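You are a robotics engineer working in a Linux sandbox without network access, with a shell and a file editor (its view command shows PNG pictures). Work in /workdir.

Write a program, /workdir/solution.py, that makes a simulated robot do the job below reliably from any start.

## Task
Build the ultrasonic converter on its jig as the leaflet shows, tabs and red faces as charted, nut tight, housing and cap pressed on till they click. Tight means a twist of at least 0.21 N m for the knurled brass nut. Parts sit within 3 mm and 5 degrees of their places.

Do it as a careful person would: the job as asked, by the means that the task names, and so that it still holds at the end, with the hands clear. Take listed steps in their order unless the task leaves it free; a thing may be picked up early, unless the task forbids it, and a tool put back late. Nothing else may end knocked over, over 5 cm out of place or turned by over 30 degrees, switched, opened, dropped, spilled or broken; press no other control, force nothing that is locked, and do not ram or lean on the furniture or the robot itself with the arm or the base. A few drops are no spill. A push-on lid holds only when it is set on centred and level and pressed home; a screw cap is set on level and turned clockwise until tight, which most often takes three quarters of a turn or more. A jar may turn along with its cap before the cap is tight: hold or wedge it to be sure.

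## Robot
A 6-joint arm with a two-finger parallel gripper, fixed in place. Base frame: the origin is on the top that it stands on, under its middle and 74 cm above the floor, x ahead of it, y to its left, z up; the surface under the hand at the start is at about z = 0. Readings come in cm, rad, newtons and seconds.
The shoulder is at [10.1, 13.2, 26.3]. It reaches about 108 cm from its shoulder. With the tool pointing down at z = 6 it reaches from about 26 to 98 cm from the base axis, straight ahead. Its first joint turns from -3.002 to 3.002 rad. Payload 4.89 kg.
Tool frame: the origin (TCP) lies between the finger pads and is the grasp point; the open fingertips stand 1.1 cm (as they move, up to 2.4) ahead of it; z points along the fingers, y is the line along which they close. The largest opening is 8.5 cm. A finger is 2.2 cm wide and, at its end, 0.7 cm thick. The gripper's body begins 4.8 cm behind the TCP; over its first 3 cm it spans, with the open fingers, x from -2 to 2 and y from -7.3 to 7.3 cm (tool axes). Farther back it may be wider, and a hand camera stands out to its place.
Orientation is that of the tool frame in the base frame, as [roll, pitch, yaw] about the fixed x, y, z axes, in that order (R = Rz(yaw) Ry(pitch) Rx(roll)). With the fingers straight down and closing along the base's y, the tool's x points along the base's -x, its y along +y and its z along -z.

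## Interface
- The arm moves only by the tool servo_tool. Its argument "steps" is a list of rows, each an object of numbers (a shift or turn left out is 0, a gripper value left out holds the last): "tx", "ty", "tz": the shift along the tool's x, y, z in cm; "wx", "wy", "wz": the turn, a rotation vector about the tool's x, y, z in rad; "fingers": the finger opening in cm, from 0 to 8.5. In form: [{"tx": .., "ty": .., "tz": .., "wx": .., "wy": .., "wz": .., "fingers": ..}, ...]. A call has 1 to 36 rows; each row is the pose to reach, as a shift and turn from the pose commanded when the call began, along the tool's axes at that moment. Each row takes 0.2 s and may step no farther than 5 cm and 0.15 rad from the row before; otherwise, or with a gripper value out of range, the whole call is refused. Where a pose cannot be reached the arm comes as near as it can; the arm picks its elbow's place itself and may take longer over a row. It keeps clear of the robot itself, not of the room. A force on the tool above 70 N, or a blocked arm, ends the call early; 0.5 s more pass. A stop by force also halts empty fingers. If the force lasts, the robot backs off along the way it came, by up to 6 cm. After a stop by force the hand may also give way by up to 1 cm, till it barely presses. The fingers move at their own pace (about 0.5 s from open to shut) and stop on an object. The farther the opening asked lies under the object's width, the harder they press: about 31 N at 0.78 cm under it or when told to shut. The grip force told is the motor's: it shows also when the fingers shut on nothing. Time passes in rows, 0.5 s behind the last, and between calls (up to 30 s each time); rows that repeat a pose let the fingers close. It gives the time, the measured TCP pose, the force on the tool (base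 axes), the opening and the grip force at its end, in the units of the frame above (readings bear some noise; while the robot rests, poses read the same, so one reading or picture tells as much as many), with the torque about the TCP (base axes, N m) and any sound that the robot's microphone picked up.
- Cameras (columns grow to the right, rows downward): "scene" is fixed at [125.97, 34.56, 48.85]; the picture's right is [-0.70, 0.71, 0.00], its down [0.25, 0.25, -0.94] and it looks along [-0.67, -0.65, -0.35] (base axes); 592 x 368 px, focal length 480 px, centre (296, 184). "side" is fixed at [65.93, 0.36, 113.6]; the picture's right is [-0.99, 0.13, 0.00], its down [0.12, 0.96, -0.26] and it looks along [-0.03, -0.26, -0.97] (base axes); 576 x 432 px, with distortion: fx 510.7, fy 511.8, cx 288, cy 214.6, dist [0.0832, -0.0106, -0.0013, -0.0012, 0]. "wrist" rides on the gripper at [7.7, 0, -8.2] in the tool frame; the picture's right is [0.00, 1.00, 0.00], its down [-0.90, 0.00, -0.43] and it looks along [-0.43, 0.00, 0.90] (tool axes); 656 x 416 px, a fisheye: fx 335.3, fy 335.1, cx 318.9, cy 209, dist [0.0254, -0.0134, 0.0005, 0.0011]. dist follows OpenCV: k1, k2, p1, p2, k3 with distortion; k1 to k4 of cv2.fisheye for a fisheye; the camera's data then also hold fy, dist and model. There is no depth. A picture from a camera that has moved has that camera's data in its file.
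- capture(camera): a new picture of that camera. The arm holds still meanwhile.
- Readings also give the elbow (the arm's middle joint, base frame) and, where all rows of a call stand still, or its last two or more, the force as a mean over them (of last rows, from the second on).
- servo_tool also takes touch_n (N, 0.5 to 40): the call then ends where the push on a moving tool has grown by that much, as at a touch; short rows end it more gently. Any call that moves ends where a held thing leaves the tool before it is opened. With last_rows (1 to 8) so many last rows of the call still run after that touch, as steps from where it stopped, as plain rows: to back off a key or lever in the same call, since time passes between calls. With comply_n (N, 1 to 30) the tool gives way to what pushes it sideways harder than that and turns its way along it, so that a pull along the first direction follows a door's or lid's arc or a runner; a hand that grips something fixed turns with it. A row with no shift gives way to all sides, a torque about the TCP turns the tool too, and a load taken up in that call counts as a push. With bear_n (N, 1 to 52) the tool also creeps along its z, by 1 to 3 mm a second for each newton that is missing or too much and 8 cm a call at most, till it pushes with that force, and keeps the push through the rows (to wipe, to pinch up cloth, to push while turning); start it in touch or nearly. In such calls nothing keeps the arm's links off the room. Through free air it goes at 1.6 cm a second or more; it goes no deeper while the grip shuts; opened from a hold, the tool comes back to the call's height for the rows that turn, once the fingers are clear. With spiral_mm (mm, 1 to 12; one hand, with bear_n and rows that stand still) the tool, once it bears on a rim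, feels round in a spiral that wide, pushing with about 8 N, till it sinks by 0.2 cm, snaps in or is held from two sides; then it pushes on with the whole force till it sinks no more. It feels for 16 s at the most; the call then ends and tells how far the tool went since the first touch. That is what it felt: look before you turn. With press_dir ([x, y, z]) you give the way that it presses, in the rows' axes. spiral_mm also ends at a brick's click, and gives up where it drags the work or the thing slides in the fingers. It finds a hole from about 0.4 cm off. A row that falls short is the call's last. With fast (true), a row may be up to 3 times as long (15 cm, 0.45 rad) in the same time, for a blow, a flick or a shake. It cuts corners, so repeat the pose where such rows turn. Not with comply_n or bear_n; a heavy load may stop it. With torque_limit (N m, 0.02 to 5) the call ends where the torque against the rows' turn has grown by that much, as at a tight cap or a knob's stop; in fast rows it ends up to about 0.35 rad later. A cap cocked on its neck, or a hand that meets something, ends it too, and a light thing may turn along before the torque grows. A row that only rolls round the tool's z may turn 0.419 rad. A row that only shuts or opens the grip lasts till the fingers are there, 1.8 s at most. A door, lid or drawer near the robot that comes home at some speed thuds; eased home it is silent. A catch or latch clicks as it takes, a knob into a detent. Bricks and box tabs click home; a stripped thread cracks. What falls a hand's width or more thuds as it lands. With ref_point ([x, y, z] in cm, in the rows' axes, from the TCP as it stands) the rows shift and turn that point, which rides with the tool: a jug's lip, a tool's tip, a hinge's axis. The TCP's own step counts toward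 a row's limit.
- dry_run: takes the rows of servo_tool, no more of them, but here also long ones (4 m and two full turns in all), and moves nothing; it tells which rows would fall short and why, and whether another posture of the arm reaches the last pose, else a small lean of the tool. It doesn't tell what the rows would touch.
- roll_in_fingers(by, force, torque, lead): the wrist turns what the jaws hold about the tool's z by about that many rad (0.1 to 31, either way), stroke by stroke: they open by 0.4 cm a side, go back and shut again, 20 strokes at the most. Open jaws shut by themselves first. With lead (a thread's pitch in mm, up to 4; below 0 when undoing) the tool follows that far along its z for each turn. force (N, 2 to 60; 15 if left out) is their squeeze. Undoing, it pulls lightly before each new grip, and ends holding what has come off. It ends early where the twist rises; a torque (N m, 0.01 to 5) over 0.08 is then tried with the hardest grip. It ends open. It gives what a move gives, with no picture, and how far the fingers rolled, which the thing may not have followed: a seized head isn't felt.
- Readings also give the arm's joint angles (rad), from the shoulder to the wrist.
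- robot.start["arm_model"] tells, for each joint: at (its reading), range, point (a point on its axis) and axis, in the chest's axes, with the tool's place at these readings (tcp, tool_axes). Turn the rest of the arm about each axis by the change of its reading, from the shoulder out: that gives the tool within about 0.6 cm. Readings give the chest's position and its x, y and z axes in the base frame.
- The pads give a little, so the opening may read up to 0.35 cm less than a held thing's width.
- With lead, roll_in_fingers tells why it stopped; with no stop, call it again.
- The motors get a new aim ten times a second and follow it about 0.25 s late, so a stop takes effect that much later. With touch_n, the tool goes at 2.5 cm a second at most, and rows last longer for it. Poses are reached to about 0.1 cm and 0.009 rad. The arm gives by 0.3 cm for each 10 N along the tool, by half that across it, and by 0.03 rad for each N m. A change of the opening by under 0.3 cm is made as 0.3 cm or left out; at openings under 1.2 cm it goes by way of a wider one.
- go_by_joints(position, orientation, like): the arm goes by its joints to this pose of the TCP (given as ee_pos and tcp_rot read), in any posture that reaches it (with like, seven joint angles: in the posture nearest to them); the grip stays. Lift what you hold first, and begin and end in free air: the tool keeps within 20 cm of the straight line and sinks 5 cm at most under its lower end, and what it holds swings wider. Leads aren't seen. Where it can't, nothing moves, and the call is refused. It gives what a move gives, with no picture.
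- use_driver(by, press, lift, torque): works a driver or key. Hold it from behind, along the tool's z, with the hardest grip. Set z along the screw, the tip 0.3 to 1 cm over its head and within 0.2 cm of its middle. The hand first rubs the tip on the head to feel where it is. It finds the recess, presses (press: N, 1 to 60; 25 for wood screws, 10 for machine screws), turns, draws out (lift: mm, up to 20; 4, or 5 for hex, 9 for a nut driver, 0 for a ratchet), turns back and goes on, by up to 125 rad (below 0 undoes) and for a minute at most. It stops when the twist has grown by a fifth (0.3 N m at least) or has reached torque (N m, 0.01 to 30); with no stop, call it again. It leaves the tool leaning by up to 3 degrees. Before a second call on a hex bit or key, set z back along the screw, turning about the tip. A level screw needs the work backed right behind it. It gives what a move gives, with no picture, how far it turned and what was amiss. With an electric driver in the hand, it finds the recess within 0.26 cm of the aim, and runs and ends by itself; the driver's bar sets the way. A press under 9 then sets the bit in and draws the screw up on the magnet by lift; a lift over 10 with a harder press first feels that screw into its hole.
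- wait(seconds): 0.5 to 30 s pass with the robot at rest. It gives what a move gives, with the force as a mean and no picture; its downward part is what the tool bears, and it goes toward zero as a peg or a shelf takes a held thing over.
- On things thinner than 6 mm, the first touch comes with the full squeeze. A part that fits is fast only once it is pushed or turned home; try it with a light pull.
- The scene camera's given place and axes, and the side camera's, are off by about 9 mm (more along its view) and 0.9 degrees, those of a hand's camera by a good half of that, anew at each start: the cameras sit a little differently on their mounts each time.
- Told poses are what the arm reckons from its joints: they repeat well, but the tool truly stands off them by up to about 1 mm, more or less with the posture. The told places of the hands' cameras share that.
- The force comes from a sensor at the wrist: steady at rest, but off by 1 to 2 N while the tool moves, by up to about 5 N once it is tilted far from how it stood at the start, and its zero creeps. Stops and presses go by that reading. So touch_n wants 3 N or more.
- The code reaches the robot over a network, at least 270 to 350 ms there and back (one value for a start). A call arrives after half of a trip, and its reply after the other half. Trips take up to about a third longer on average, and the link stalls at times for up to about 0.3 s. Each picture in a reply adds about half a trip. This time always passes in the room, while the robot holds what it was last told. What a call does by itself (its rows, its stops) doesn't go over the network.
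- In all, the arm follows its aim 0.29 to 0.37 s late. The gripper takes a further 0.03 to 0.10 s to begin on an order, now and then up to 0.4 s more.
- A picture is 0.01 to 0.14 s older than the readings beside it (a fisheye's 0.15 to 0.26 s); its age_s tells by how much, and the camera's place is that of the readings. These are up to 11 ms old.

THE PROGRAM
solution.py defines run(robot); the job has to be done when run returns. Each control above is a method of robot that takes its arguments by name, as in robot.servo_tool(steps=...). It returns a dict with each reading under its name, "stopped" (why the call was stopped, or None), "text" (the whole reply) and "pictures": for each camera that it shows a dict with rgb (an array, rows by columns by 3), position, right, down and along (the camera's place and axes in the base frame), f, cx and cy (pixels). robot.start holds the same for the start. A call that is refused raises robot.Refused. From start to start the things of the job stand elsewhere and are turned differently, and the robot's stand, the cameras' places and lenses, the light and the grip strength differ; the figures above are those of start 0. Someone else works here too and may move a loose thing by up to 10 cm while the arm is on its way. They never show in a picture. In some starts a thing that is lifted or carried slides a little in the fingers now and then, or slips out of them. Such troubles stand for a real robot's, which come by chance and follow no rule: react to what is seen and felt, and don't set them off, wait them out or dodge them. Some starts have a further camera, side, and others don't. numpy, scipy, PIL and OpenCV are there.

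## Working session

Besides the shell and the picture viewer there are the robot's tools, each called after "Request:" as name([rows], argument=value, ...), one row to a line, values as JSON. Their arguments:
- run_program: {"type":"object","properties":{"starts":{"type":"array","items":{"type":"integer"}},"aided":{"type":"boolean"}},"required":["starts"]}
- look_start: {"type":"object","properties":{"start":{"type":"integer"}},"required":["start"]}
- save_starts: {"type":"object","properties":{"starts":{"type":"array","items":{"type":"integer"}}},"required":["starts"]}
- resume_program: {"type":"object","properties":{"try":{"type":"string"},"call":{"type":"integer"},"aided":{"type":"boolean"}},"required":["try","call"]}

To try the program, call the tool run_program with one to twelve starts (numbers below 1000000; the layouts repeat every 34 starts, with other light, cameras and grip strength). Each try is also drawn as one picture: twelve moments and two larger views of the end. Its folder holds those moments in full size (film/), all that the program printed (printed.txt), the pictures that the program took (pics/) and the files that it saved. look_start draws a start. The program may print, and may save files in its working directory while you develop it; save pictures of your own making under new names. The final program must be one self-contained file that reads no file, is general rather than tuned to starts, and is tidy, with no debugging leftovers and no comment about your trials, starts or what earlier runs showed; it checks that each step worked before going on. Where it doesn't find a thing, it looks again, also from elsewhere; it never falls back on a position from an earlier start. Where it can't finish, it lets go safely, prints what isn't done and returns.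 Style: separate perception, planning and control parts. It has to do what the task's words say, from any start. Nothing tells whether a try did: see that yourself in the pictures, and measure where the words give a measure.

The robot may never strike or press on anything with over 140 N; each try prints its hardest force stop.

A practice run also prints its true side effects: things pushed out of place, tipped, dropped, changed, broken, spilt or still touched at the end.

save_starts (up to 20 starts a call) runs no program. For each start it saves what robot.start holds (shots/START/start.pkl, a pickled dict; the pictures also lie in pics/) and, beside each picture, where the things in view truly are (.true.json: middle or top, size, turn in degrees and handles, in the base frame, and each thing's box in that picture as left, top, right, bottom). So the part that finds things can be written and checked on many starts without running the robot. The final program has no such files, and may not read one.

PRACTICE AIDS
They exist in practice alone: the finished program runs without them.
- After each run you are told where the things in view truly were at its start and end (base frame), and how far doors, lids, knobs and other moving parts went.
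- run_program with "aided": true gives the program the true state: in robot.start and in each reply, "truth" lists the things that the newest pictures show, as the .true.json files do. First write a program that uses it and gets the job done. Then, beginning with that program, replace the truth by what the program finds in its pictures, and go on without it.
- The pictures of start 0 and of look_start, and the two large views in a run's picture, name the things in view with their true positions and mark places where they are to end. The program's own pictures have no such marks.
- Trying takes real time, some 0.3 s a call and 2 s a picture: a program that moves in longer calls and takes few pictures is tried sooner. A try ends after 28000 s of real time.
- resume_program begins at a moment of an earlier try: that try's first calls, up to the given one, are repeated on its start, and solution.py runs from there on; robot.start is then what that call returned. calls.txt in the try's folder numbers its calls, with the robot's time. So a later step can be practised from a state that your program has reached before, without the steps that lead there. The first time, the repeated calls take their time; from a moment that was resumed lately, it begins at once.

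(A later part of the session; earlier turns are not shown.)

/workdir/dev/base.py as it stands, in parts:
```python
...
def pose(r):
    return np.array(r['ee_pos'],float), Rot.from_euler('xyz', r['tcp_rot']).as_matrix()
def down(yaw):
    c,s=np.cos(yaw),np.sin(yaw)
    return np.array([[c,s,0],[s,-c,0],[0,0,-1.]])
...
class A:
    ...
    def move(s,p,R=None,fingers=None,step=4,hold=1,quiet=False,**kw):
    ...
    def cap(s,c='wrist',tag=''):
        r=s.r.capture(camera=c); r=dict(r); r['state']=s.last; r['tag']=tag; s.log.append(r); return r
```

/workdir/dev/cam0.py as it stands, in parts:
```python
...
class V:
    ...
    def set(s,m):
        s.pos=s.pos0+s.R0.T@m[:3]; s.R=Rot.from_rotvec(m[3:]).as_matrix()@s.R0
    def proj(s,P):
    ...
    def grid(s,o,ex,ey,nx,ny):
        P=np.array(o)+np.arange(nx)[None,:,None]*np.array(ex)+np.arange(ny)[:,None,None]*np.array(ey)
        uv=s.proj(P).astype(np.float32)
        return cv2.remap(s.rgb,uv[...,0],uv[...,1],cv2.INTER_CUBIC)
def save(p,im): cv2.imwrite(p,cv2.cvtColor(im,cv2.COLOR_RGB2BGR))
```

View /workdir/v/a.png

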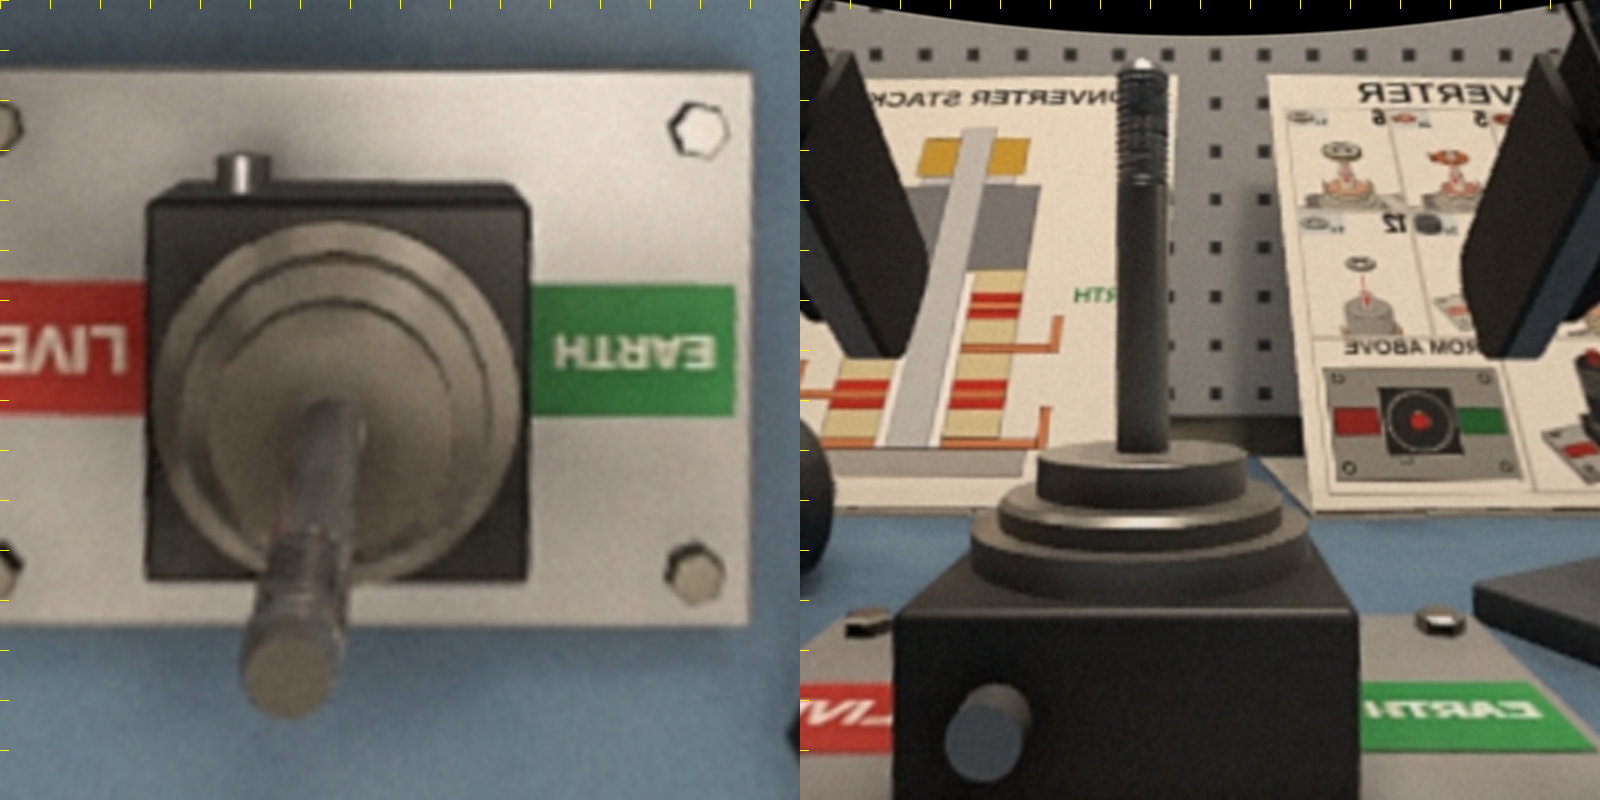

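```bash
cd /workdir/dev; cat > fit0.py <<'EOF'
from cam0 import *
def circle(c,r,n=48,a0=0,a1=2*np.pi):
    a=np.linspace(a0,a1,n,endpoint=False); u=np.stack([np.cos(a),np.sin(a),0*a],1)
    return np.array(c)+r*u, np.stack([-u[:,1],u[:,0],0*a],1)
def seg(a,b,n=12):
    a=np.array(a,float); b=np.array(b,float); t=(np.arange(n)+.5)/n
    return a+t[:,None]*(b-a), np.tile((b-a)/np.linalg.norm(b-a),(n,1))
def sil(r,z0,z1,cam,n=10):
    d=np.hypot(cam[0],cam[1]); b=np.arctan2(cam[1],cam[0]); g=np.arccos(min(r/d,1))
    return [seg([r*np.cos(b+s*g),r*np.sin(b+s*g),z0],[r*np.cos(b+s*g),r*np.sin(b+s*g),z1],n) for s in (1,-1)]
def hidden(P,cam,cyls,boxes):
    t=np.geomspace(0.05,14,60); d=cam-P; d/=np.linalg.norm(d,axis=1)[:,None]
    Q=P[:,None]+d[:,None]*t[None,:,None]; r=np.hypot(Q[...,0],Q[...,1]); h=np.zeros(len(P),bool)
    for R,z0,z1 in cyls: h|=((r<R-0.01)&(Q[...,2]>z0+.005)&(Q[...,2]<z1-.005)).any(1)
    for hx,hy,z0,z1 in boxes: h|=((abs(Q[...,0])<hx-.01)&(abs(Q[...,1])<hy-.01)&(Q[...,2]>z0+.005)&(Q[...,2]<z1-.005)).any(1)
    return h
def finger_mask(uv):
    du=np.abs(uv[:,0]-319); 
    return (uv[:,1]>255)&(du>95)&(du<(uv[:,1]-255)*1.3+175)
def find(v,uv,nrm,rad,minc=4):
    s=np.arange(-rad-1.5,rad+1.51,0.25); tg=np.stack([-nrm[:,1],nrm[:,0]],1)
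    prof=0
    for o in (-1,0,1):
        q=(uv[:,None]+nrm[:,None]*s[None,:,None]+o*tg[:,None]).astype(np.float32)
        prof=prof+cv2.remap(v.img,q[...,0],q[...,1],cv2.INTER_CUBIC)/3
    g=np.linalg.norm(prof[:,4:]-prof[:,:-4],axis=2); s=s[2:-2]
    g=cv2.GaussianBlur(g,(0,0),1.5,sigmaY=0.01)
    pk=np.zeros_like(g); pk[:,1:-1]=np.where((g[:,1:-1]>=g[:,2:])&(g[:,1:-1]>g[:,:-2]),g[:,1:-1],0)
    k=np.clip(np.argmax(pk*np.exp(-.5*(s/rad)**2),1),1,len(s)-2); i=np.arange(len(uv))
    a,b,c=g[i,k-1],g[i,k],g[i,k+1]
    off=s[k]+0.25*np.clip(0.5*(a-c)/(a-2*b+c-1e-9),-1,1)
    return off,pk[i,k]
def fit(views,model,th,free,m,mfree,rads=(8,5,3,2,1.5,1.5),verbose=True):
    th=dict(th); m=np.array(m,float)
    def pack(): return np.r_[[th[k] for k in free],m if mfree else []]
    def unpack(x):
        t=dict(th); t.update(zip(free,x)); return t,(x[len(free):] if mfree else m)
    for rad in rads:
        obs=[]
        for v in views:
            v.set(m); P,T,ok,lab=model(th,v,True); uv=v.proj(P); t=v.proj(P+0.01*T)-uv; t/=np.linalg.norm(t,axis=1)[:,None]+1e-12; n=np.stack([-t[:,1],t[:,0]],1)
            ok=ok&(uv[:,0]>6)&(uv[:,0]<v.rgb.shape[1]-6)&(uv[:,1]>6)&(uv[:,1]<v.rgb.shape[0]-6)
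            if getattr(v,'mask',True) and v.model=='fisheye': ok&=~finger_mask(uv)
            off,g=find(v,uv,n,rad); ok&=g>6
            obs.append((ok,(uv+n*off[:,None])[ok],n[ok],np.minimum(g[ok]/30,1),lab[ok]))
        def res(x):
            t,mm=unpack(x); o=[]
            for v,(ok,q,n,w,_) in zip(views,obs):
                v.set(mm); o.append(((v.proj(model(t,v,False)[0][ok])-q)*n).sum(1))
            return np.concatenate(o)
        W=np.concatenate([o[3] for o in obs]); x=pack()
        for it in range(3):
            r=res(x); Jm=np.stack([(res(x+1e-4*e)-r)/1e-4 for e in np.eye(len(x))],1)
            dx=np.zeros(len(x))
            for _ in range(5):
                w=W/(1+((r+Jm@dx)/(rad/4))**2); dx=-np.linalg.solve((Jm*w[:,None]).T@Jm+1e-2*np.eye(len(x)),Jm.T@(w*r))
            x=x+dx
        r=res(x); th,m=unpack(x)
    labs=np.concatenate([o[4] for o in obs])
    if verbose:
        print('med',np.median(abs(r)),len(r),'m',m,{k:round(float(th[k]),3) for k in free})
        print({str(l):(round(float(np.median(abs(r[labs==l]))),2),round(float(np.median(r[labs==l])),2)) for l in np.unique(labs)})
    return th,m
def draw(v,model,th,sc=2):
    im=cv2.resize(v.rgb,None,fx=sc,fy=sc,interpolation=cv2.INTER_CUBIC); P,T,ok,_=model(th,v,True)
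    for u in v.proj(P[ok]): cv2.circle(im,tuple(np.round(((u+.5)*sc-.5)*16).astype(int)),12,(255,255,0),-1,cv2.LINE_AA,4)
    return im
def assemble(parts,th,v,cyls,boxes,vis):
    R=Rot.from_rotvec([0,0,th.get('yaw',0)]).as_matrix(); o=np.array([th['x'],th['y'],th.get('z',0)]); cam=(v.pos-o)@R
    parts=parts(cam); P=np.vstack([p[1][0] for p in parts]); T=np.vstack([p[1][1] for p in parts])
    lab=np.concatenate([[p[0]]*len(p[1][0]) for p in parts]) if vis else None
    return o+P@R.T,T@R.T,(~hidden(P,cam,cyls,boxes) if vis else None),lab
def jig(t,v,vis):
    def parts(cam):
        o=[]
        for s in (1,-1):
            o+=[('lab_side',seg([s*t['l0'],k*t['lw'],t['zp']],[s*t['l1'],k*t['lw'],t['zp']])) for k in (1,-1)]
            o+=[('lab_end',seg([s*t['l1'],-t['lw'],t['zp']],[s*t['l1'],t['lw'],t['zp']],8))]
            o+=[('pl_x',seg([s*t['px'],-t['py'],t['zp']],[s*t['px'],t['py'],t['zp']])),('pl_y',seg([-t['px'],s*t['py'],t['zp']],[t['px'],s*t['py'],t['zp']],20))]
            o+=[('blk',seg([s*t['b'],-t['b'],t['zb']],[s*t['b'],t['b'],t['zb']])),('blk',seg([-t['b'],s*t['b'],t['zb']],[t['b'],s*t['b'],t['zb']]))]
        for i in '123': o.append(('c'+i,circle([0,0,t['z'+i]],t['r'+i])))
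        o.append(('top',circle([0,0,t['zt']],t['rt'],24)))
        o+=[('bolt',s) for s in sil(t['rb'],t['z3']+.5,t['z3']+5,cam,16)]
        o+=[('thr',s) for s in sil(t['rb2'],t['zt']-2,t['zt']-.3,cam,8)]
        return o
    return assemble(parts,t,v,[(t['r1'],t['zb'],t['z1']),(t['r2'],t['z1'],t['z2']),(t['r3'],t['z2'],t['z3']),(t['rt'],t['z3'],t['zt'])],[(t['b'],t['b'],0,t['zb'])],vis)
EOF
cat > m2.py <<'EOF'
from fit0 import *
L=pickle.load(open('/workdir/runs/004_start0/log.pkl','rb'))
J=[V(r['pictures']['wrist']) for r in L if r['tag']=='jig']
t=dict(x=50.8,y=-27.5,z=0,yaw=0,l0=3.6,l1=7.7,lw=1.3,zp=1.0,px=8,py=5.5,b=3.3,zb=4.0,r1=3.1,z1=4.6,r2=2.6,z2=5.1,r3=2.0,z3=5.9,zt=13.4,rt=0.45,rb=0.5,rb2=0.5)
t,m=fit(J,jig,t,['x','y','yaw','zp'],np.zeros(6),True,rads=(14,10,8,6))
t,m=fit(J,jig,t,[k for k in t if k not in('z','l0')],m,True,rads=(8,6,5,4,3,2,1.5,1.5))
pickle.dump((t,m),open('jig0.pkl','wb'))
save('/workdir/v/a.png',np.hstack([draw(J[i],jig,t)[:,250:1050] for i in (0,8)]))
EOF
time python3 m2.py
```

```text
med 0.6587631763795331 3752 m [ 0.039 -0.451  0.234  0.02  -0.005  0.001] {'x': 51.047, 'y': -27.54, 'yaw': -0.002, 'zp': 1.013}
{'blk': (0.57, 0.11), 'bolt': (0.6, 0.01), 'c1': (0.81, 0.4), 'c2': (1.56, -1.12), 'c3': (1.69, 0.23), 'lab_end': (0.35, 0.04), 'lab_side': (0.3, -0.04), 'pl_x': (0.26, -0.06), 'pl_y': (0.46, -0.12), 'thr': (0.78, 0.02), 'top': (3.2, 0.41)}
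med 0.295581785504697 3422 m [ 0.02  -0.265  0.799  0.011 -0.006  0.002] {'x': 51.082, 'y': -27.575, 'yaw': -0.001, 'l1': 7.472, 'lw': 1.271, 'zp': 1.22, 'px': 7.755, 'py': 5.303, 'b': 3.2, 'zb': 4.107, 'r1': 2.955, 'z1': 4.77, 'r2': 2.934, 'z2': 5.202, 'r3': 1.84, 'z3': 5.91, 'zt': 12.817, 'rt': 0.396, 'rb': 0.473, 'rb2': 0.482}
{'blk': (0.4, 0.11), 'bolt': (0.36, -0.07), 'c1': (0.17, -0.01), 'c2': (0.85, 0.01), 'c3': (0.34, -0.04), 'lab_end': (0.18, 0.07), 'lab_side': (0.2, -0.01), 'pl_x': (0.2, 0.02), 'pl_y': (0.2, -0.04), 'thr': (0.44, 0.18), 'top': (0.46, 0.09)}
real	0m5.263s
user	0m7.752s
sys	0m0.153s
```

View /workdir/v/a.png

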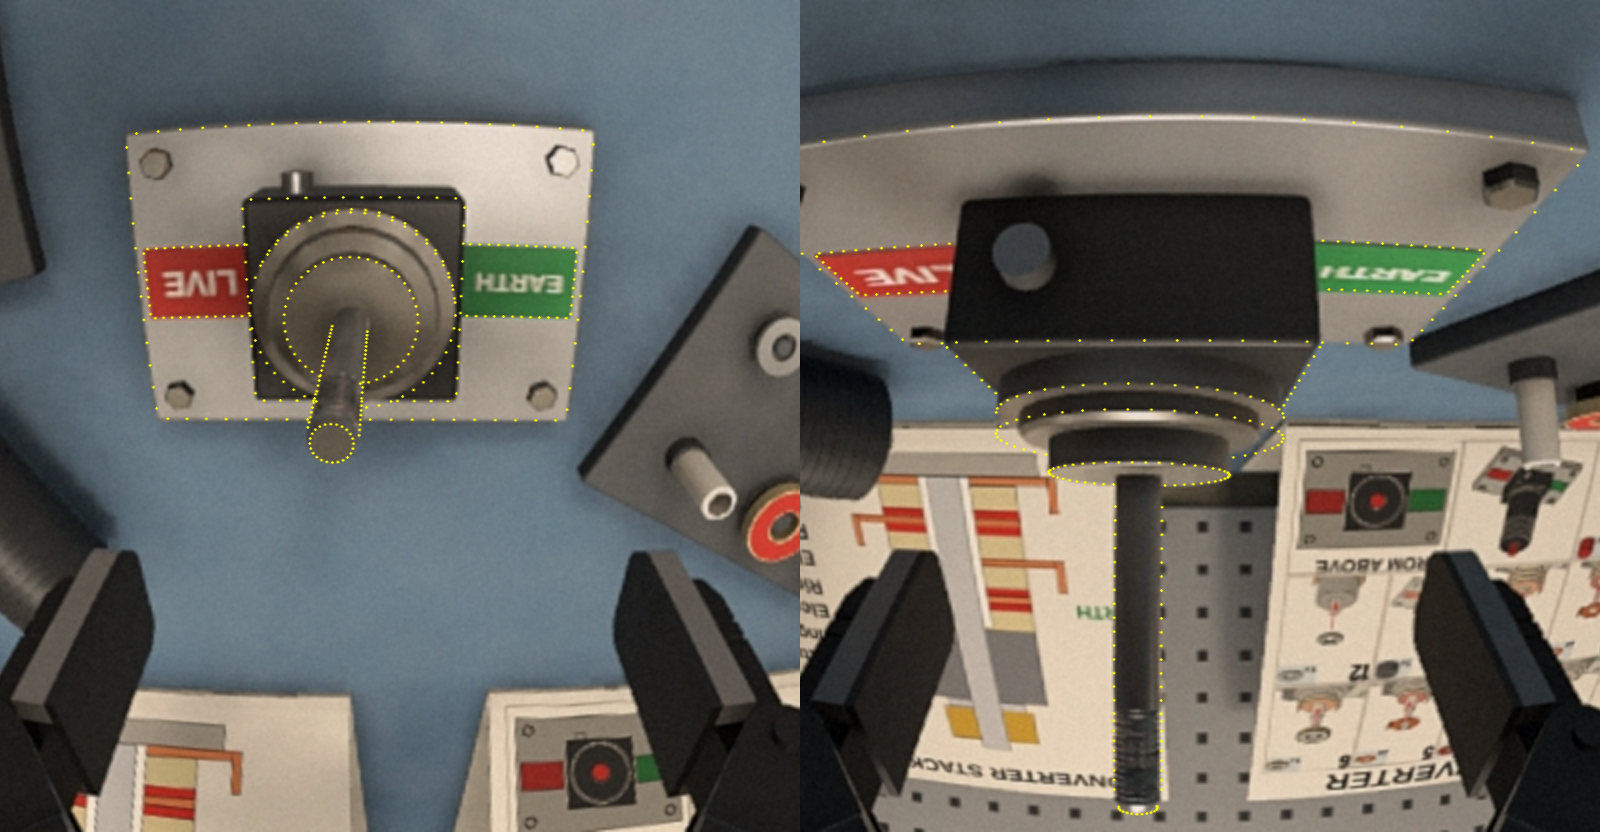

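```bash
cd /workdir/dev; cat > m3.py <<'EOF'
from fit0 import *
L=pickle.load(open('/workdir/runs/004_start0/log.pkl','rb'))
L3=pickle.load(open('/workdir/runs/003_start0/log.pkl','rb'))
S=pickle.load(open('/workdir/shots/0/start.pkl','rb'))
J=[V(r['pictures']['wrist']) for r in L if r['tag']=='jig']+[V(L3[i]['pictures']['wrist']) for i in (0,1,2,3,4,5,11)]+[V(S['pictures']['wrist'])]+[V(r['pictures']['wrist']) for r in L if r['tag']=='stand'][:2]
t,m=pickle.load(open('jig0.pkl','rb'))
t.update(r2=2.45,z2=5.2)
for i in range(3):
  t,m=fit(J,jig,t,[k for k in t if k not in('z','l0')],m,True,rads=(4,3,2,1.5,1.5) if i==0 else (2,1.5,1.5,1.5))
pickle.dump((t,m),open('jig1.pkl','wb'))
for v in J:
    t2,_=fit([v],jig,t,['x','y','z','yaw'],m,False,rads=(2,1.5),verbose=False); print(v.pos,np.array([t2[k]-t[k] for k in ['x','y','z','yaw']]))
EOF
time python3 m3.py
```

```text
med 0.281226681919229 5890 m [ 0.024 -0.218  0.41   0.011 -0.006  0.003] {'x': 51.061, 'y': -27.559, 'yaw': -0.0, 'l1': 7.607, 'lw': 1.298, 'zp': 1.192, 'px': 7.905, 'py': 5.406, 'b': 3.254, 'zb': 4.154, 'r1': 3.008, 'z1': 4.816, 'r2': 2.562, 'z2': 5.205, 'r3': 1.881, 'z3': 5.993, 'zt': 13.025, 'rt': 0.392, 'rb': 0.48, 'rb2': 0.491}
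{'blk': (0.33, 0.07), 'bolt': (0.32, -0.08), 'c1': (0.2, 0.01), 'c2': (0.36, -0.02), 'c3': (0.33, -0.02), 'lab_end': (0.25, 0.03), 'lab_side': (0.19, -0.0), 'pl_x': (0.2, 0.04), 'pl_y': (0.33, 0.0), 'thr': (0.38, 0.12), 'top': (0.34, 0.06)}
med 0.28069943074556136 5890 m [ 0.024 -0.218  0.41   0.011 -0.006  0.003] {'x': 51.061, 'y': -27.559, 'yaw': -0.0, 'l1': 7.607, 'lw': 1.298, 'zp': 1.192, 'px': 7.905, 'py': 5.406, 'b': 3.254, 'zb': 4.154, 'r1': 3.008, 'z1': 4.817, 'r2': 2.562, 'z2': 5.205, 'r3': 1.881, 'z3': 5.993, 'zt': 13.025, 'rt': 0.392, 'rb': 0.48, 'rb2': 0.491}
{'blk': (0.32, 0.07), 'bolt': (0.32, -0.08), 'c1': (0.2, 0.01), 'c2': (0.36, -0.02), 'c3': (0.34, -0.02), 'lab_end': (0.26, 0.03), 'lab_side': (0.2, -0.0), 'pl_x': (0.2, 0.04), 'pl_y': (0.33, 0.0), 'thr': (0.37, 0.11), 'top': (0.34, 0.06)}
med 0.2805494293239442 5891 m [ 0.024 -0.218  0.41   0.011 -0.006  0.003] {'x': 51.061, 'y': -27.559, 'yaw': -0.0, 'l1': 7.607, 'lw': 1.298, 'zp': 1.191, 'px': 7.905, 'py': 5.406, 'b': 3.254, 'zb': 4.154, 'r1': 3.008, 'z1': 4.816, 'r2': 2.562, 'z2': 5.204, 'r3': 1.881, 'z3': 5.993, 'zt': 13.025, 'rt': 0.392, 'rb': 0.48, 'rb2': 0.491}
{'blk': (0.33, 0.07), 'bolt': (0.32, -0.08), 'c1': (0.2, 0.01), 'c2': (0.36, -0.02), 'c3': (0.34, -0.02), 'lab_end': (0.26, 0.04), 'lab_side': (0.19, -0.0), 'pl_x': (0.2, 0.04), 'pl_y': (0.33, 0.01), 'thr': (0.37, 0.11), 'top': (0.34, 0.06)}
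[ 52.072 -21.683  23.756] [ 0.009 -0.009 -0.025 -0.   ]
[ 56.78  -23.577  23.706] [ 0.006  0.015 -0.024  0.   ]
[ 58.77  -28.346  23.766] [-0.001 -0.001 -0.03   0.001]
[ 47.303 -23.631  23.786] [ 0.005  0.004 -0.012  0.   ]
[ 45.321 -28.33   23.776] [ 0.01   0.009 -0.026 -0.002]
[ 47.24  -33.039  23.806] [-0.015  0.002 -0.014 -0.   ]
[ 37.565 -28.418  15.133] [ 0.001 -0.011 -0.004  0.   ]
[ 52.092 -13.977  15.074] [ 0.002 -0.008  0.015  0.001]
[ 52.033 -13.652   7.777] [-0.009  0.069  0.018  0.002]
[ 52.082 -27.296  26.702] [ 0.006 -0.016  0.008  0.   ]
[ 66.485 -28.465  15.124] [ 0.025  0.014  0.018 -0.001]
[ 52.013 -17.349  32.646] [-0.01  -0.027 -0.03   0.   ]
[ 52.104 -21.331  21.706] [-0.001  0.022 -0.012  0.002]
[ 70.094 -27.321  17.706] [ 0.022 -0.017  0.012  0.002]
[ 66.091 -24.293  15.636] [-0.012 -0.001 -0.003 -0.002]
[ 29.925 -14.32   15.656] [-0.153  0.158  0.101  0.005]
[ 35.222 -28.282  19.676] [ 0.012 -0.007 -0.001 -0.001]
[ 52.055 -11.761  12.633] [0.005 0.046 0.032 0.   ]
[43.44   0.053 40.386] [-0.025  0.012 -0.025  0.   ]
[ 42.799 -19.828  29.756] [ 0.007  0.021 -0.01   0.002]
[42.769 -4.808 25.686] [0.005 0.068 0.041 0.004]
real	0m11.488s
user	0m15.491s
sys	0m0.141s
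```

```bash
cd /workdir/dev; cat > m4.py <<'EOF'
from fit0 import *
L=pickle.load(open('/workdir/runs/004_start0/log.pkl','rb'))
L3=pickle.load(open('/workdir/runs/003_start0/log.pkl','rb'))
t,m=pickle.load(open('jig1.pkl','rb'))
Rv=[V(r['pictures']['wrist'],m) for r in L if r['tag']=='rings']+[V(L3[i]['pictures']['wrist'],m) for i in (1,2,3,9,10)]
def ring(t,v,vis):
    def parts(cam):
        o=[('out',circle([0,0,t['zt']],t['ro'])),('in',circle([0,0,t['zt']],t['ri'],24))]
        if t['zt']-t['zb']>0.15:
            o+=[('bot',circle([0,0,t['zb']],t['ro']))]
        if t['zt']-t['zb']>1: o+=[('sil',s) for s in sil(t['ro'],t['zb'],t['zt'],cam)]
        return o
    return assemble(parts,t,v,[(t['ro'],t['zb'],t['zt'])],[],vis)
ims=[]
for nm,x,y,ro,ri,zb,zt in [('ring',77.7,-35.1,1.9,.75,2,2.65),('ring',74.8,-40.3,1.9,.75,2,2.65),('ring',69.5,-37.4,1.9,.75,2,2.65),('ring',72.4,-32.2,1.9,.75,2,2.65),('washer',67.2,-29.3,1.2,.55,2.2,2.25),('sleeve',64.3,-34.5,.7,.53,2,4.9)]:
    print(nm); tt,_=fit(Rv,ring,dict(x=x,y=y,ro=ro,ri=ri,zb=zb,zt=zt),['x','y','ro','ri','zt'],m,False,rads=(4,3,2,1.5))
    v=Rv[1] if nm!='sleeve' else Rv[5]
    u=(v.proj([x,y,(zt+zb)/2])*5).astype(int); ims.append(draw(v,ring,tt,5)[u[1]-250:u[1]+250,u[0]-250:u[0]+250])
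Ev=[V(L3[i]['pictures']['wrist'],m) for i in (0,1,4,5)]+[V(r['pictures']['wrist'],m) for r in L if r['tag']=='stand']
for x,y in [(33.6,-18.4),(33.8,-24.5),(24,-19.5),(24.3,-25.6)]:
    tt,_=fit(Ev,ring,dict(x=x,y=y,ro=1.9,ri=.75,zb=2,zt=2.05),['x','y','ro','ri','zt'],m,False,rads=(12,8,6,4,3,2,1.5))
    if x==33.6:
        v=Ev[2]; ims.append(v.grid([tt['x']-3,tt['y']+3,2.05],[.012,0,0],[0,-.012,0],500,500))
        v=Ev[2]; u=(v.proj([x,y,2])*4).astype(int); ims.append(draw(v,ring,tt,4)[u[1]-250:u[1]+250,u[0]-250:u[0]+250])
ims=[cv2.resize(i,(430,430)) for i in ims]
save('/workdir/v/a.png',np.vstack([np.hstack(ims[:4]),np.hstack(ims[4:8])]))
EOF
time python3 m4.py | cut -c1-220 | sed 's/m \[.*\] //'
cd ..; python3 -c "
import pickle, json,glob, numpy as np
for s in range(34):
    T={}
    for f in glob.glob(f'shots/{s}/pics/*.true.json'):
        for t in json.load(open(f))['things']:
            T[(t['name'],tuple(t['centre']))]=t
    E=[t for k,t in T.items() if k[0]=='copper electrode']
    c=np.array([e['centre'][:2] for e in E]); u,sv,vt=np.linalg.svd(c-c.mean(0)); a=np.degrees(np.arctan2(vt[0,1],vt[0,0]))
    print(s,[int((e['yaw']-a+90)%360-90) for e in E],[t['tilt'] for k,t in T.items() if k[0]=='piezo ring'],[(k[0],t['centre'],t['size'],t['yaw']) for k,t in T.items() if k[0] in('leaflet','stack chart')])
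"
```

```text
ring
med 0.26319956745450934 474 {'x': 77.768, 'y': -35.12, 'ro': 1.913, 'ri': 0.742, 'zt': 2.615}
{'bot': (0.26, 0.2), 'in': (0.22, 0.01), 'out': (0.32, -0.1)}
ring
med 0.3245332418569408 568 {'x': 74.834, 'y': -40.342, 'ro': 1.889, 'ri': 0.749, 'zt': 2.663}
{'bot': (0.46, 0.39), 'in': (0.23, 0.01), 'out': (0.33, -0.2)}
ring
med 0.3355623288340963 589 {'x': 69.589, 'y': -37.45, 'ro': 1.902, 'ri': 0.742, 'zt': 2.663}
{'bot': (0.47, 0.46), 'in': (0.26, 0.0), 'out': (0.32, -0.19)}
ring
med 0.2868152596050357 527 {'x': 72.493, 'y': -32.197, 'ro': 1.892, 'ri': 0.761, 'zt': 2.658}
{'bot': (0.38, 0.35), 'in': (0.34, -0.0), 'out': (0.25, -0.12)}
washer
med 0.27820688172936026 432 {'x': 67.241, 'y': -29.312, 'ro': 1.197, 'ri': 0.552, 'zt': 2.222}
{'in': (0.29, 0.03), 'out': (0.28, -0.05)}
sleeve
med 0.2930375215722162 577 {'x': 64.338, 'y': -34.555, 'ro': 0.715, 'ri': 0.512, 'zt': 4.848}
{'bot': (0.32, 0.14), 'in': (0.8, 0.01), 'out': (0.21, -0.07), 'sil': (0.24, 0.03)}
med 0.21028577008570337 432 {'x': 33.373, 'y': -18.453, 'ro': 1.905, 'ri': 0.76, 'zt': 2.089}
{'in': (0.35, 0.06), 'out': (0.18, -0.01)}
med 0.20351624937481294 466 {'x': 34.128, 'y': -24.421, 'ro': 1.913, 'ri': 0.745, 'zt': 2.094}
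{'in': (0.28, 0.0), 'out': (0.18, 0.0)}
med 0.23960484785324124 282 {'x': 23.828, 'y': -19.676, 'ro': 1.909, 'ri': 0.759, 'zt': 2.055}
{'in': (0.32, 0.09), 'out': (0.2, -0.04)}
med 0.19236366224923168 353 {'x': 24.601, 'y': -25.65, 'ro': 1.908, 'ri': 0.752, 'zt': 2.073}
{'in': (0.24, 0.09), 'out': (0.16, -0.01)}
0 [165, 9, 192, -10] [0, 180, 0, 180] []
1 [165, 9, 192, -10] [0, 180, 0, 180] [('leaflet', [55.9, -11.4, 13.3], [42.0, 19.3, 26.5], -103.0)]
2 [165, 9, 192, -10] [0, 180, 0, 180] []
3 [166, 10, 193, -9] [0, 180, 0, 180] []
4 [165, 9, 192, -10] [0, 180, 0, 180] []
5 [165, 9, 192, -10] [0, 180, 0, 180] [('stack chart', [27.9, -60.3, 13.3], [42.0, 19.3, 26.5], 179.0)]
6 [166, 10, 193, -9] [0, 180, 0, 180] []
7 [166, 10, 193, -9] [0, 180, 0, 180] [('leaflet', [-24.7, 45.9, 13.3], [42.0, 19.3, 26.5], 51.0)]
8 [166, 10, 193, -9] [0, 180, 0, 180] []
9 [166, 10, 193, -9] [0, 180, 0, 180] [('leaflet', [54.0, -31.2, 13.3], [42.0, 19.3, 26.5], -99.0)]
10 [166, 10, 193, -9] [0, 180, 0, 180] [('leaflet', [60.3, -28.2, 13.3], [42.0, 19.3, 26.5], -92.0)]
11 [-14, 189, 12, 169] [0, 180, 0, 180] []
12 [165, 9, 192, -10] [0, 180, 0, 180] [('stack chart', [25.8, -56.7, 13.3], [42.0, 19.3, 26.5], -176.0)]
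13 [166, 10, 193, -9] [0, 180, 0, 180] []
14 [164, 8, 191, -11] [0, 180, 0, 180] [('leaflet', [57.1, -26.3, 13.3], [42.0, 19.3, 26.5], -91.0)]
15 [165, 9, 192, -10] [0, 180, 0, 180] []
16 [165, 9, 192, -10] [0, 180, 0, 180] [('leaflet', [14.9, 57.9, 13.3], [42.0, 19.3, 26.5], -6.0)]
17 [166, 10, 193, -9] [0, 180, 0, 180] [('stack chart', [56.7, -68.3, 13.3], [42.0, 19.3, 26.5], -98.0)]
18 [166, 10, 193, -9] [0, 180, 0, 180] [('stack chart', [26.6, -55.9, 13.3], [42.0, 19.3, 26.5], -169.0)]
19 [165, 9, 192, -10] [0, 180, 0, 180] []
20 [165, 9, 192, -10] [0, 180, 0, 180] [('leaflet', [60.4, -15.0, 13.3], [42.0, 19.3, 26.5], -91.0)]
21 [165, 9, 192, -10] [0, 180, 0, 180] [('leaflet', [57.2, -25.8, 13.3], [42.0, 19.3, 26.5], -97.0)]
22 [166, 10, 193, -9] [0, 180, 0, 180] [('stack chart', [63.3, -21.0, 13.3], [42.0, 19.3, 26.5], -135.0)]
23 [166, 10, 193, -9] [0, 180, 0, 180] []
24 [165, 9, 192, -10] [0, 180, 0, 180] []
25 [165, 9, 192, -10] [0, 180, 0, 180] [('stack chart', [26.0, -53.5, 13.3], [42.0, 19.3, 26.5], 169.0)]
26 [166, 10, 193, -9] [0, 180, 0, 180] []
27 [165, 9, 192, -10] [0, 180, 0, 180] [('stack chart', [29.2, -38.2, 13.3], [42.0, 19.3, 26.5], -180.0)]
28 [165, 9, 192, -10] [0, 180, 0, 180] [('stack chart', [56.0, 16.9, 13.3], [42.0, 19.3, 26.5], -89.0)]
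29 [166, 10, 193, -9] [0, 180, 0, 180] [('stack chart', [58.2, 25.7, 13.3], [42.0, 19.3, 26.5], -93.0)]
30 [166, 10, 193, -9] [0, 180, 0, 180] []
31 [165, 9, 192, -10] [0, 180, 0, 180] []
32 [165, 9, 192, -10] [0, 180, 0, 180] []
33 [166, 10, 193, -9] [0, 180, 0, 180] []Traceback (most recent call last):
  File "/workdir/dev/m4.py", line 25, in <module>
    ims=[cv2.resize(i,(430,430)) for i in ims]
         ~~~~~~~~~~^^^^^^^^^^^^^
cv2.error: OpenCV(4.12.0) /io/opencv/modules/imgproc/src/resize.cpp:4208: error: (-215:Assertion failed) !ssize.empty() in function 'resize'


real	0m2.048s
user	0m2.015s
sys	0m0.305s
```

View /workdir/v/a.png

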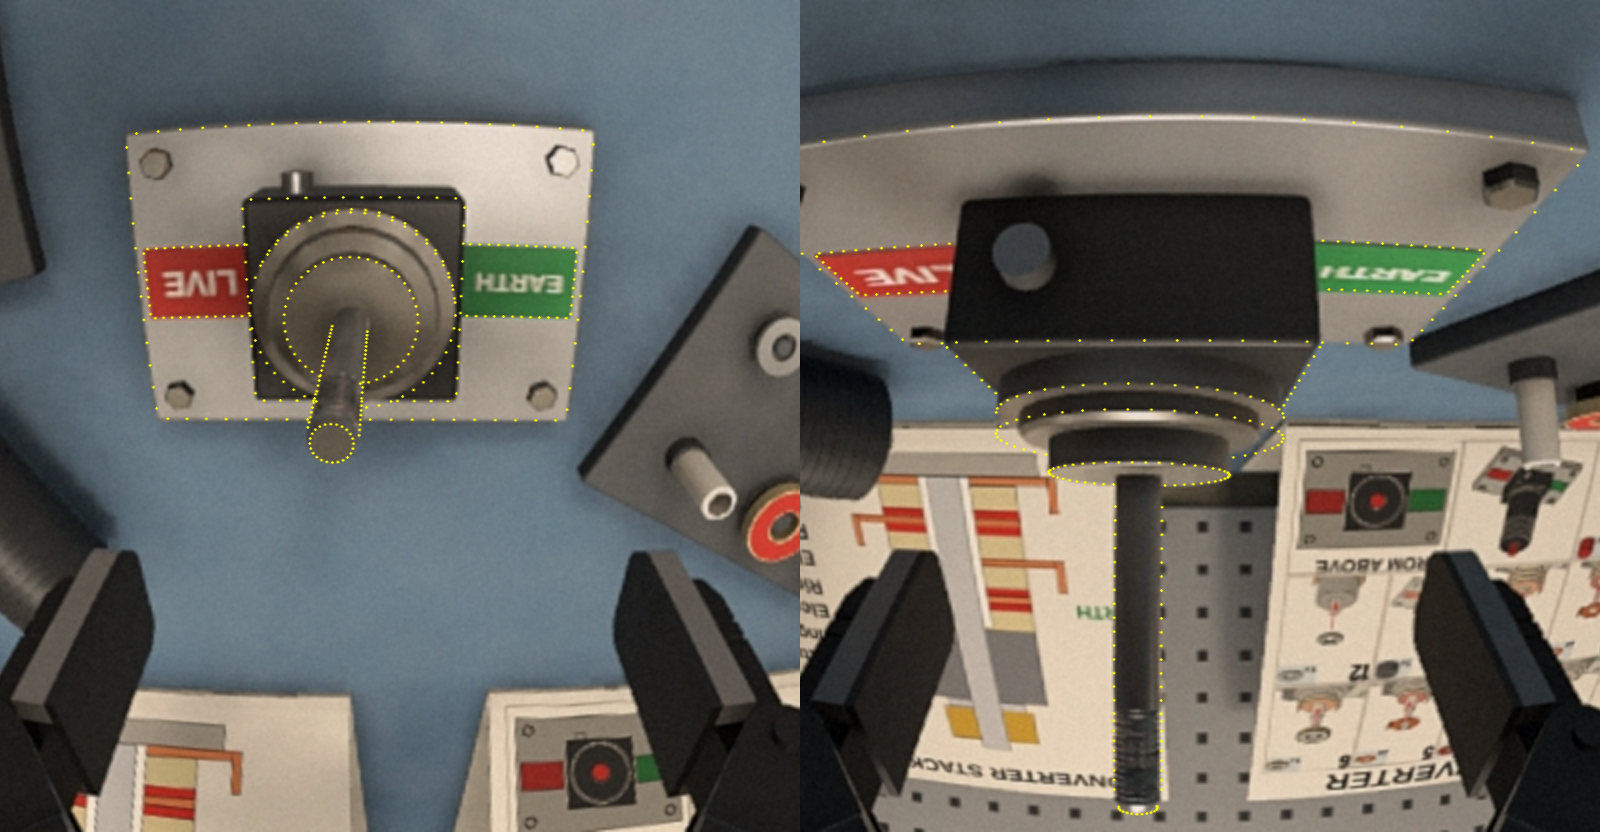

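```bash
cd /workdir; cat >> dev/base.py <<'EOF'
def tip(w): return float(np.interp(w,[0,1.35,2.55,3.8,5.12,6,8.5],[2.4,2.43,2.38,2.27,2.07,1.9,1.1]))
def fine(a,p,R=None,**k):
    p=np.array(p,float); a.move(p+[0,0,0.3],R,quiet=True,**k)
    e=pose(a.last)[0]-a.p; e[2]=0
    a.move(p-e,R,quiet=True); print('  fine',pose(a.last)[0]-p)
def tr(a,name):
    r=a.cap(tag=name); c=pose(a.last)[0]
    for t in r.get('truth',[]):
        if np.hypot(t['centre'][0]-c[0],t['centre'][1]-c[1])<3: print('   T',name,t['name'],t['centre'],t['yaw'],t['tilt'],t['foot_top_z'],t['size'])
EOF
cat dev/base.py > solution.py; cat >> solution.py <<'EOF'
J=np.array([51.06,-27.56])
def part(a,name,xy,w,ztip,zbot,yaw,yaw2,seat,gap,sq=0.5,slow=(13.0,)):
    print('==',name)
    R=down(np.radians(yaw)); z=ztip+tip(w)
    a.move([*xy,18],R,fingers=w+1.4,quiet=True)
    a.move([*xy,7.5],R,quiet=True); a.cap(tag=name+'_look')
    fine(a,[*xy,z],R)
    a.move(a.p,fingers=w-sq,hold=3)
    off=pose(a.last)[0][2]-zbot
    a.move([*xy,z+2],R,step=0.7); tr(a,name+'_held')
    a.move([*xy,18],R,quiet=True)
    R=down(np.radians(yaw2))
    a.move([*J,18],R,quiet=True)
    fine(a,[*J,13.4+off],R); tr(a,name+'_above')
    zz=seat+gap+off
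    for zs in slow:
        if a.p[2]>zs+off+0.45: a.move([*a.p[:2],zs+off+0.4],R,step=0.5,touch_n=4)
        r=a.move([*a.p[:2],zs+off-0.5],R,step=0.1,touch_n=4)
        print('   bottom at',pose(r)[0][2]-off,pose(r)[0][:2]-J)
    r=a.move([*a.p[:2],zz],R,step=0.4,touch_n=4)
    print('   bottom at',pose(r)[0][2]-off,pose(r)[0][:2]-J,r['text'].count('sound'))
    tr(a,name+'_in')
    a.move(a.p,fingers=w+1.2,hold=3)
    a.move([*a.p[:2],16],R,quiet=True); tr(a,name+'_done')
    a.move([*a.p[:2],18],R,quiet=True)
def run(robot):
    a=A(robot)
    try:
        a.move([55,-20,22],down(np.pi/2))
        part(a,'sleeve',(64.34,-34.55),1.4,3.6,2.0,61,90,6.0,0.05)
        part(a,'e1',(33.37,-18.45),3.8,1.7,2.0,-5,0,6.0,0.45,slow=(8.9,))
        part(a,'r1',(69.59,-37.45),3.8,2.05,2.0,16,0,6.08,0.05,slow=(8.9,))
        part(a,'e2',(34.13,-24.42),3.8,1.7,2.0,19,0,6.73,0.45,slow=(8.9,))
        part(a,'r2',(72.49,-32.2),3.8,2.05,2.0,16,0,6.8,0.05,slow=(8.9,))
    finally:
        pickle.dump(a.log,open('log.pkl','wb'))
EOF
cat > dev/pr.sh <<'EOF'
#!/bin/bash
d=${1:-$(ls -d /workdir/runs/* | tail -1)}; sed 's/  */ /g' $d/printed.txt | cut -c1-${2:-260}
EOF
chmod +x dev/pr.sh
```

```text
(no output)
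```

Request:
run_program(starts=[0], aided=true)

```text
start 0: the program ran to its end; ended at 164 s after 105 calls; force stops 0; side effects: none; picture: runs/006_start0/film.png
truly, at the start (base frame, cm): white insulating sleeve middle [64.3, -34.5, 3.5], turned 151.0 degrees; copper electrode middle [33.6, -18.4, 2.6], turned -5.0 degrees; piezo ring middle [77.7, -35.1, 2.3], turned 151.0 degrees; copper electrode middle [33.8, -24.5, 2.6], turned -161.0 degrees; piezo ring middle [74.8, -40.3, 2.3], turned 151.0 degrees; copper electrode middle [24.0, -19.5, 2.6], turned 22.0 degrees; piezo ring middle [69.5, -37.4, 2.3], turned 151.0 degrees; copper electrode middle [24.3, -25.6, 2.6], turned 179.0 degrees; piezo ring middle [72.4, -32.2, 2.3], turned 151.0 degrees; steel back mass middle [95.1, -24.7, 1.1], turned 48.0 degrees; thick washer middle [67.2, -29.3, 2.1], turned 151.0 degrees; knurled brass nut middle [96.0, -36.0, 0.6], turned -17.0 degrees; black converter housing middle [35.6, -37.4, 2.9], turned -55.0 degrees; red dust cap middle [50.0, -8.4, 0.8], turned 18.0 degrees; electrode board middle [28.9, -22.0, 1.2], turned -173.0 degrees
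truly, at the end (base frame, cm): white insulating sleeve middle [51.0, -27.6, 7.5], turned 179.0 degrees; copper electrode middle [51.2, -27.5, 6.6], turned 0.0 degrees; piezo ring middle [77.7, -35.1, 2.3], turned 151.0 degrees; copper electrode middle [50.8, -27.5, 7.3], turned 180.0 degrees; piezo ring middle [74.8, -40.3, 2.3], turned 151.0 degrees; copper electrode middle [24.0, -19.5, 2.6], turned 22.0 degrees; piezo ring middle [51.1, -27.6, 6.4], turned 135.0 degrees; copper electrode middle [24.3, -25.6, 2.6], turned 179.0 degrees; piezo ring middle [51.0, -27.6, 7.2], turned 135.0 degrees; steel back mass middle [95.1, -24.7, 1.1], turned 48.0 degrees; thick washer middle [67.2, -29.3, 2.1], turned 151.0 degrees; knurled brass nut middle [96.0, -36.0, 0.6], turned -17.0 degrees; black converter housing middle [35.6, -37.4, 2.9], turned -55.0 degrees; red dust cap middle [50.0, -8.4, 0.8], turned 18.0 degrees; ring board middle [71.0, -34.8, 1.2], turned 151.0 degrees; electrode board middle [28.9, -22.0, 1.2], turned -173.0 degrees
e copper electrode [51.2, -27.5, 6.6] 0.0 0 [6.0, 7.2] [4.3, 3.8, 1.2]
   T e2_done copper electrode [50.8, -27.5, 7.3] -180.0 0 [6.7, 7.9] [4.3, 3.8, 1.2]
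   T e2_done piezo ring [51.1, -27.6, 6.4] 135.0 0 [6.1, 6.7] [3.8, 3.8, 0.6]
== r2
  fine [0.04 0.08 0.17]
move [ 72.37 -32.19   4.32] err [0.16 0.07 0.19] [ 0.001 -0.009 -0.002] F [0.1, 0.4, 0.4] T [-0.07, 0.05, 0.0] w 3.8 17.2 None 140.9
move [ 72.49 -32.2    6.32] err [0.09 0.04 0.21] [ 0.001 -0.009 -0.002] F [0.2, 0.3, -1.1] T [-0.04, 0.03, -0.01] w 3.8 17.6 None 142.7
   T r2_held piezo ring [72.5, -32.2, 4.3] 151.0 180 [4.0, 4.7] [3.8, 3.8, 0.6]
  fine [-0.04 -0.03  0.12]
   T r2_above white insulating sleeve [51.0, -27.5, 7.5] -180.0 0 [6.0, 8.9] [1.4, 1.4, 2.9]
   T r2_above copper electrode [51.2, -27.5, 6.6] 0.0 0 [6.0, 7.2] [4.3, 3.8, 1.2]
   T r2_above copper electrode [50.8, -27.5, 7.3] -180.0 0 [6.7, 7.9] [4.3, 3.8, 1.2]
   T r2_above piezo ring [51.1, -27.6, 6.4] 135.0 0 [6.1, 6.7] [3.8, 3.8, 0.6]
   T r2_above piezo ring [50.9, -27.6, 13.8] 135.0 180 [13.5, 14.2] [3.8, 3.8, 0.6]
move [ 51.01 -27.59  11.81] err [ 0.05 -0.05  0.07] [ 0.    -0.009  0.005] F [0.0, -0.2, 0.2] T [0.02, -0.02, 0.0] w 3.8 17.4 None 153.3
move [ 51.01 -27.59  10.91] err [ 0.07 -0.03  0.09] [ 0.    -0.009  0.005] F [0.5, -0.2, -0.4] T [0.03, 0.08, 0.02] w 3.8 18.2 None 156.4
   bottom at 8.49 [ 0.02 -0.06]
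move [ 51.01 -27.59   9.36] err [ 0.08 -0.04  0.07] [ 0.    -0.009  0.005] F [0.2, -0.1, -0.1] T [0.04, 0.03, 0.03] w 3.8 17.5 None 158.3
   bottom at 6.92 [ 0.03 -0.07] 0
   T r2_in white insulating sleeve [51.0, -27.6, 7.5] 179.0 0 [6.0, 8.9] [1.4, 1.4, 2.9]
   T r2_in copper electrode [51.2, -27.5, 6.6] 0.0 0 [6.0, 7.2] [4.3, 3.8, 1.2]
   T r2_in copper electrode [50.8, -27.5, 7.3] 180.0 0 [6.7, 7.9] [4.3, 3.8, 1.2]
   T r2_in piezo ring [51.1, -27.6, 6.4] 135.0 0 [6.1, 6.7] [3.8, 3.8, 0.6]
   T r2_in piezo ring [51.0, -27.6, 7.3] 135.0 180 [6.9, 7.6] [3.8, 3.8, 0.6]
move [ 51.01 -27.59   9.36] err [ 0.08 -0.04  0.07] [ 0.    -0.009  0.005] F [0.0, -0.1, 0.3] T [0.03, 0.01, 0.03] w 5.0 0.1 None 160.7
   T r2_done white insulating sleeve [51.0, -27.6, 7.5] 179.0 0 [6.0, 8.9] [1.4, 1.4, 2.9]
   T r2_done copper electrode [51.2, -27.5, 6.6] 0.0 0 [6.0, 7.2] [4.3, 3.8, 1.2]
   T r2_done copper electrode [50.8, -27.5, 7.3] 180.0 0 [6.7, 7.9] [4.3, 3.8, 1.2]
   T r2_done piezo ring [51.1, -27.6, 6.4] 135.0 0 [6.1, 6.7] [3.8, 3.8, 0.6]
   T r2_done piezo ring [51.0, -27.6, 7.2] 135.0 180 [6.8, 7.5] [3.8, 3.8, 0.6]
```

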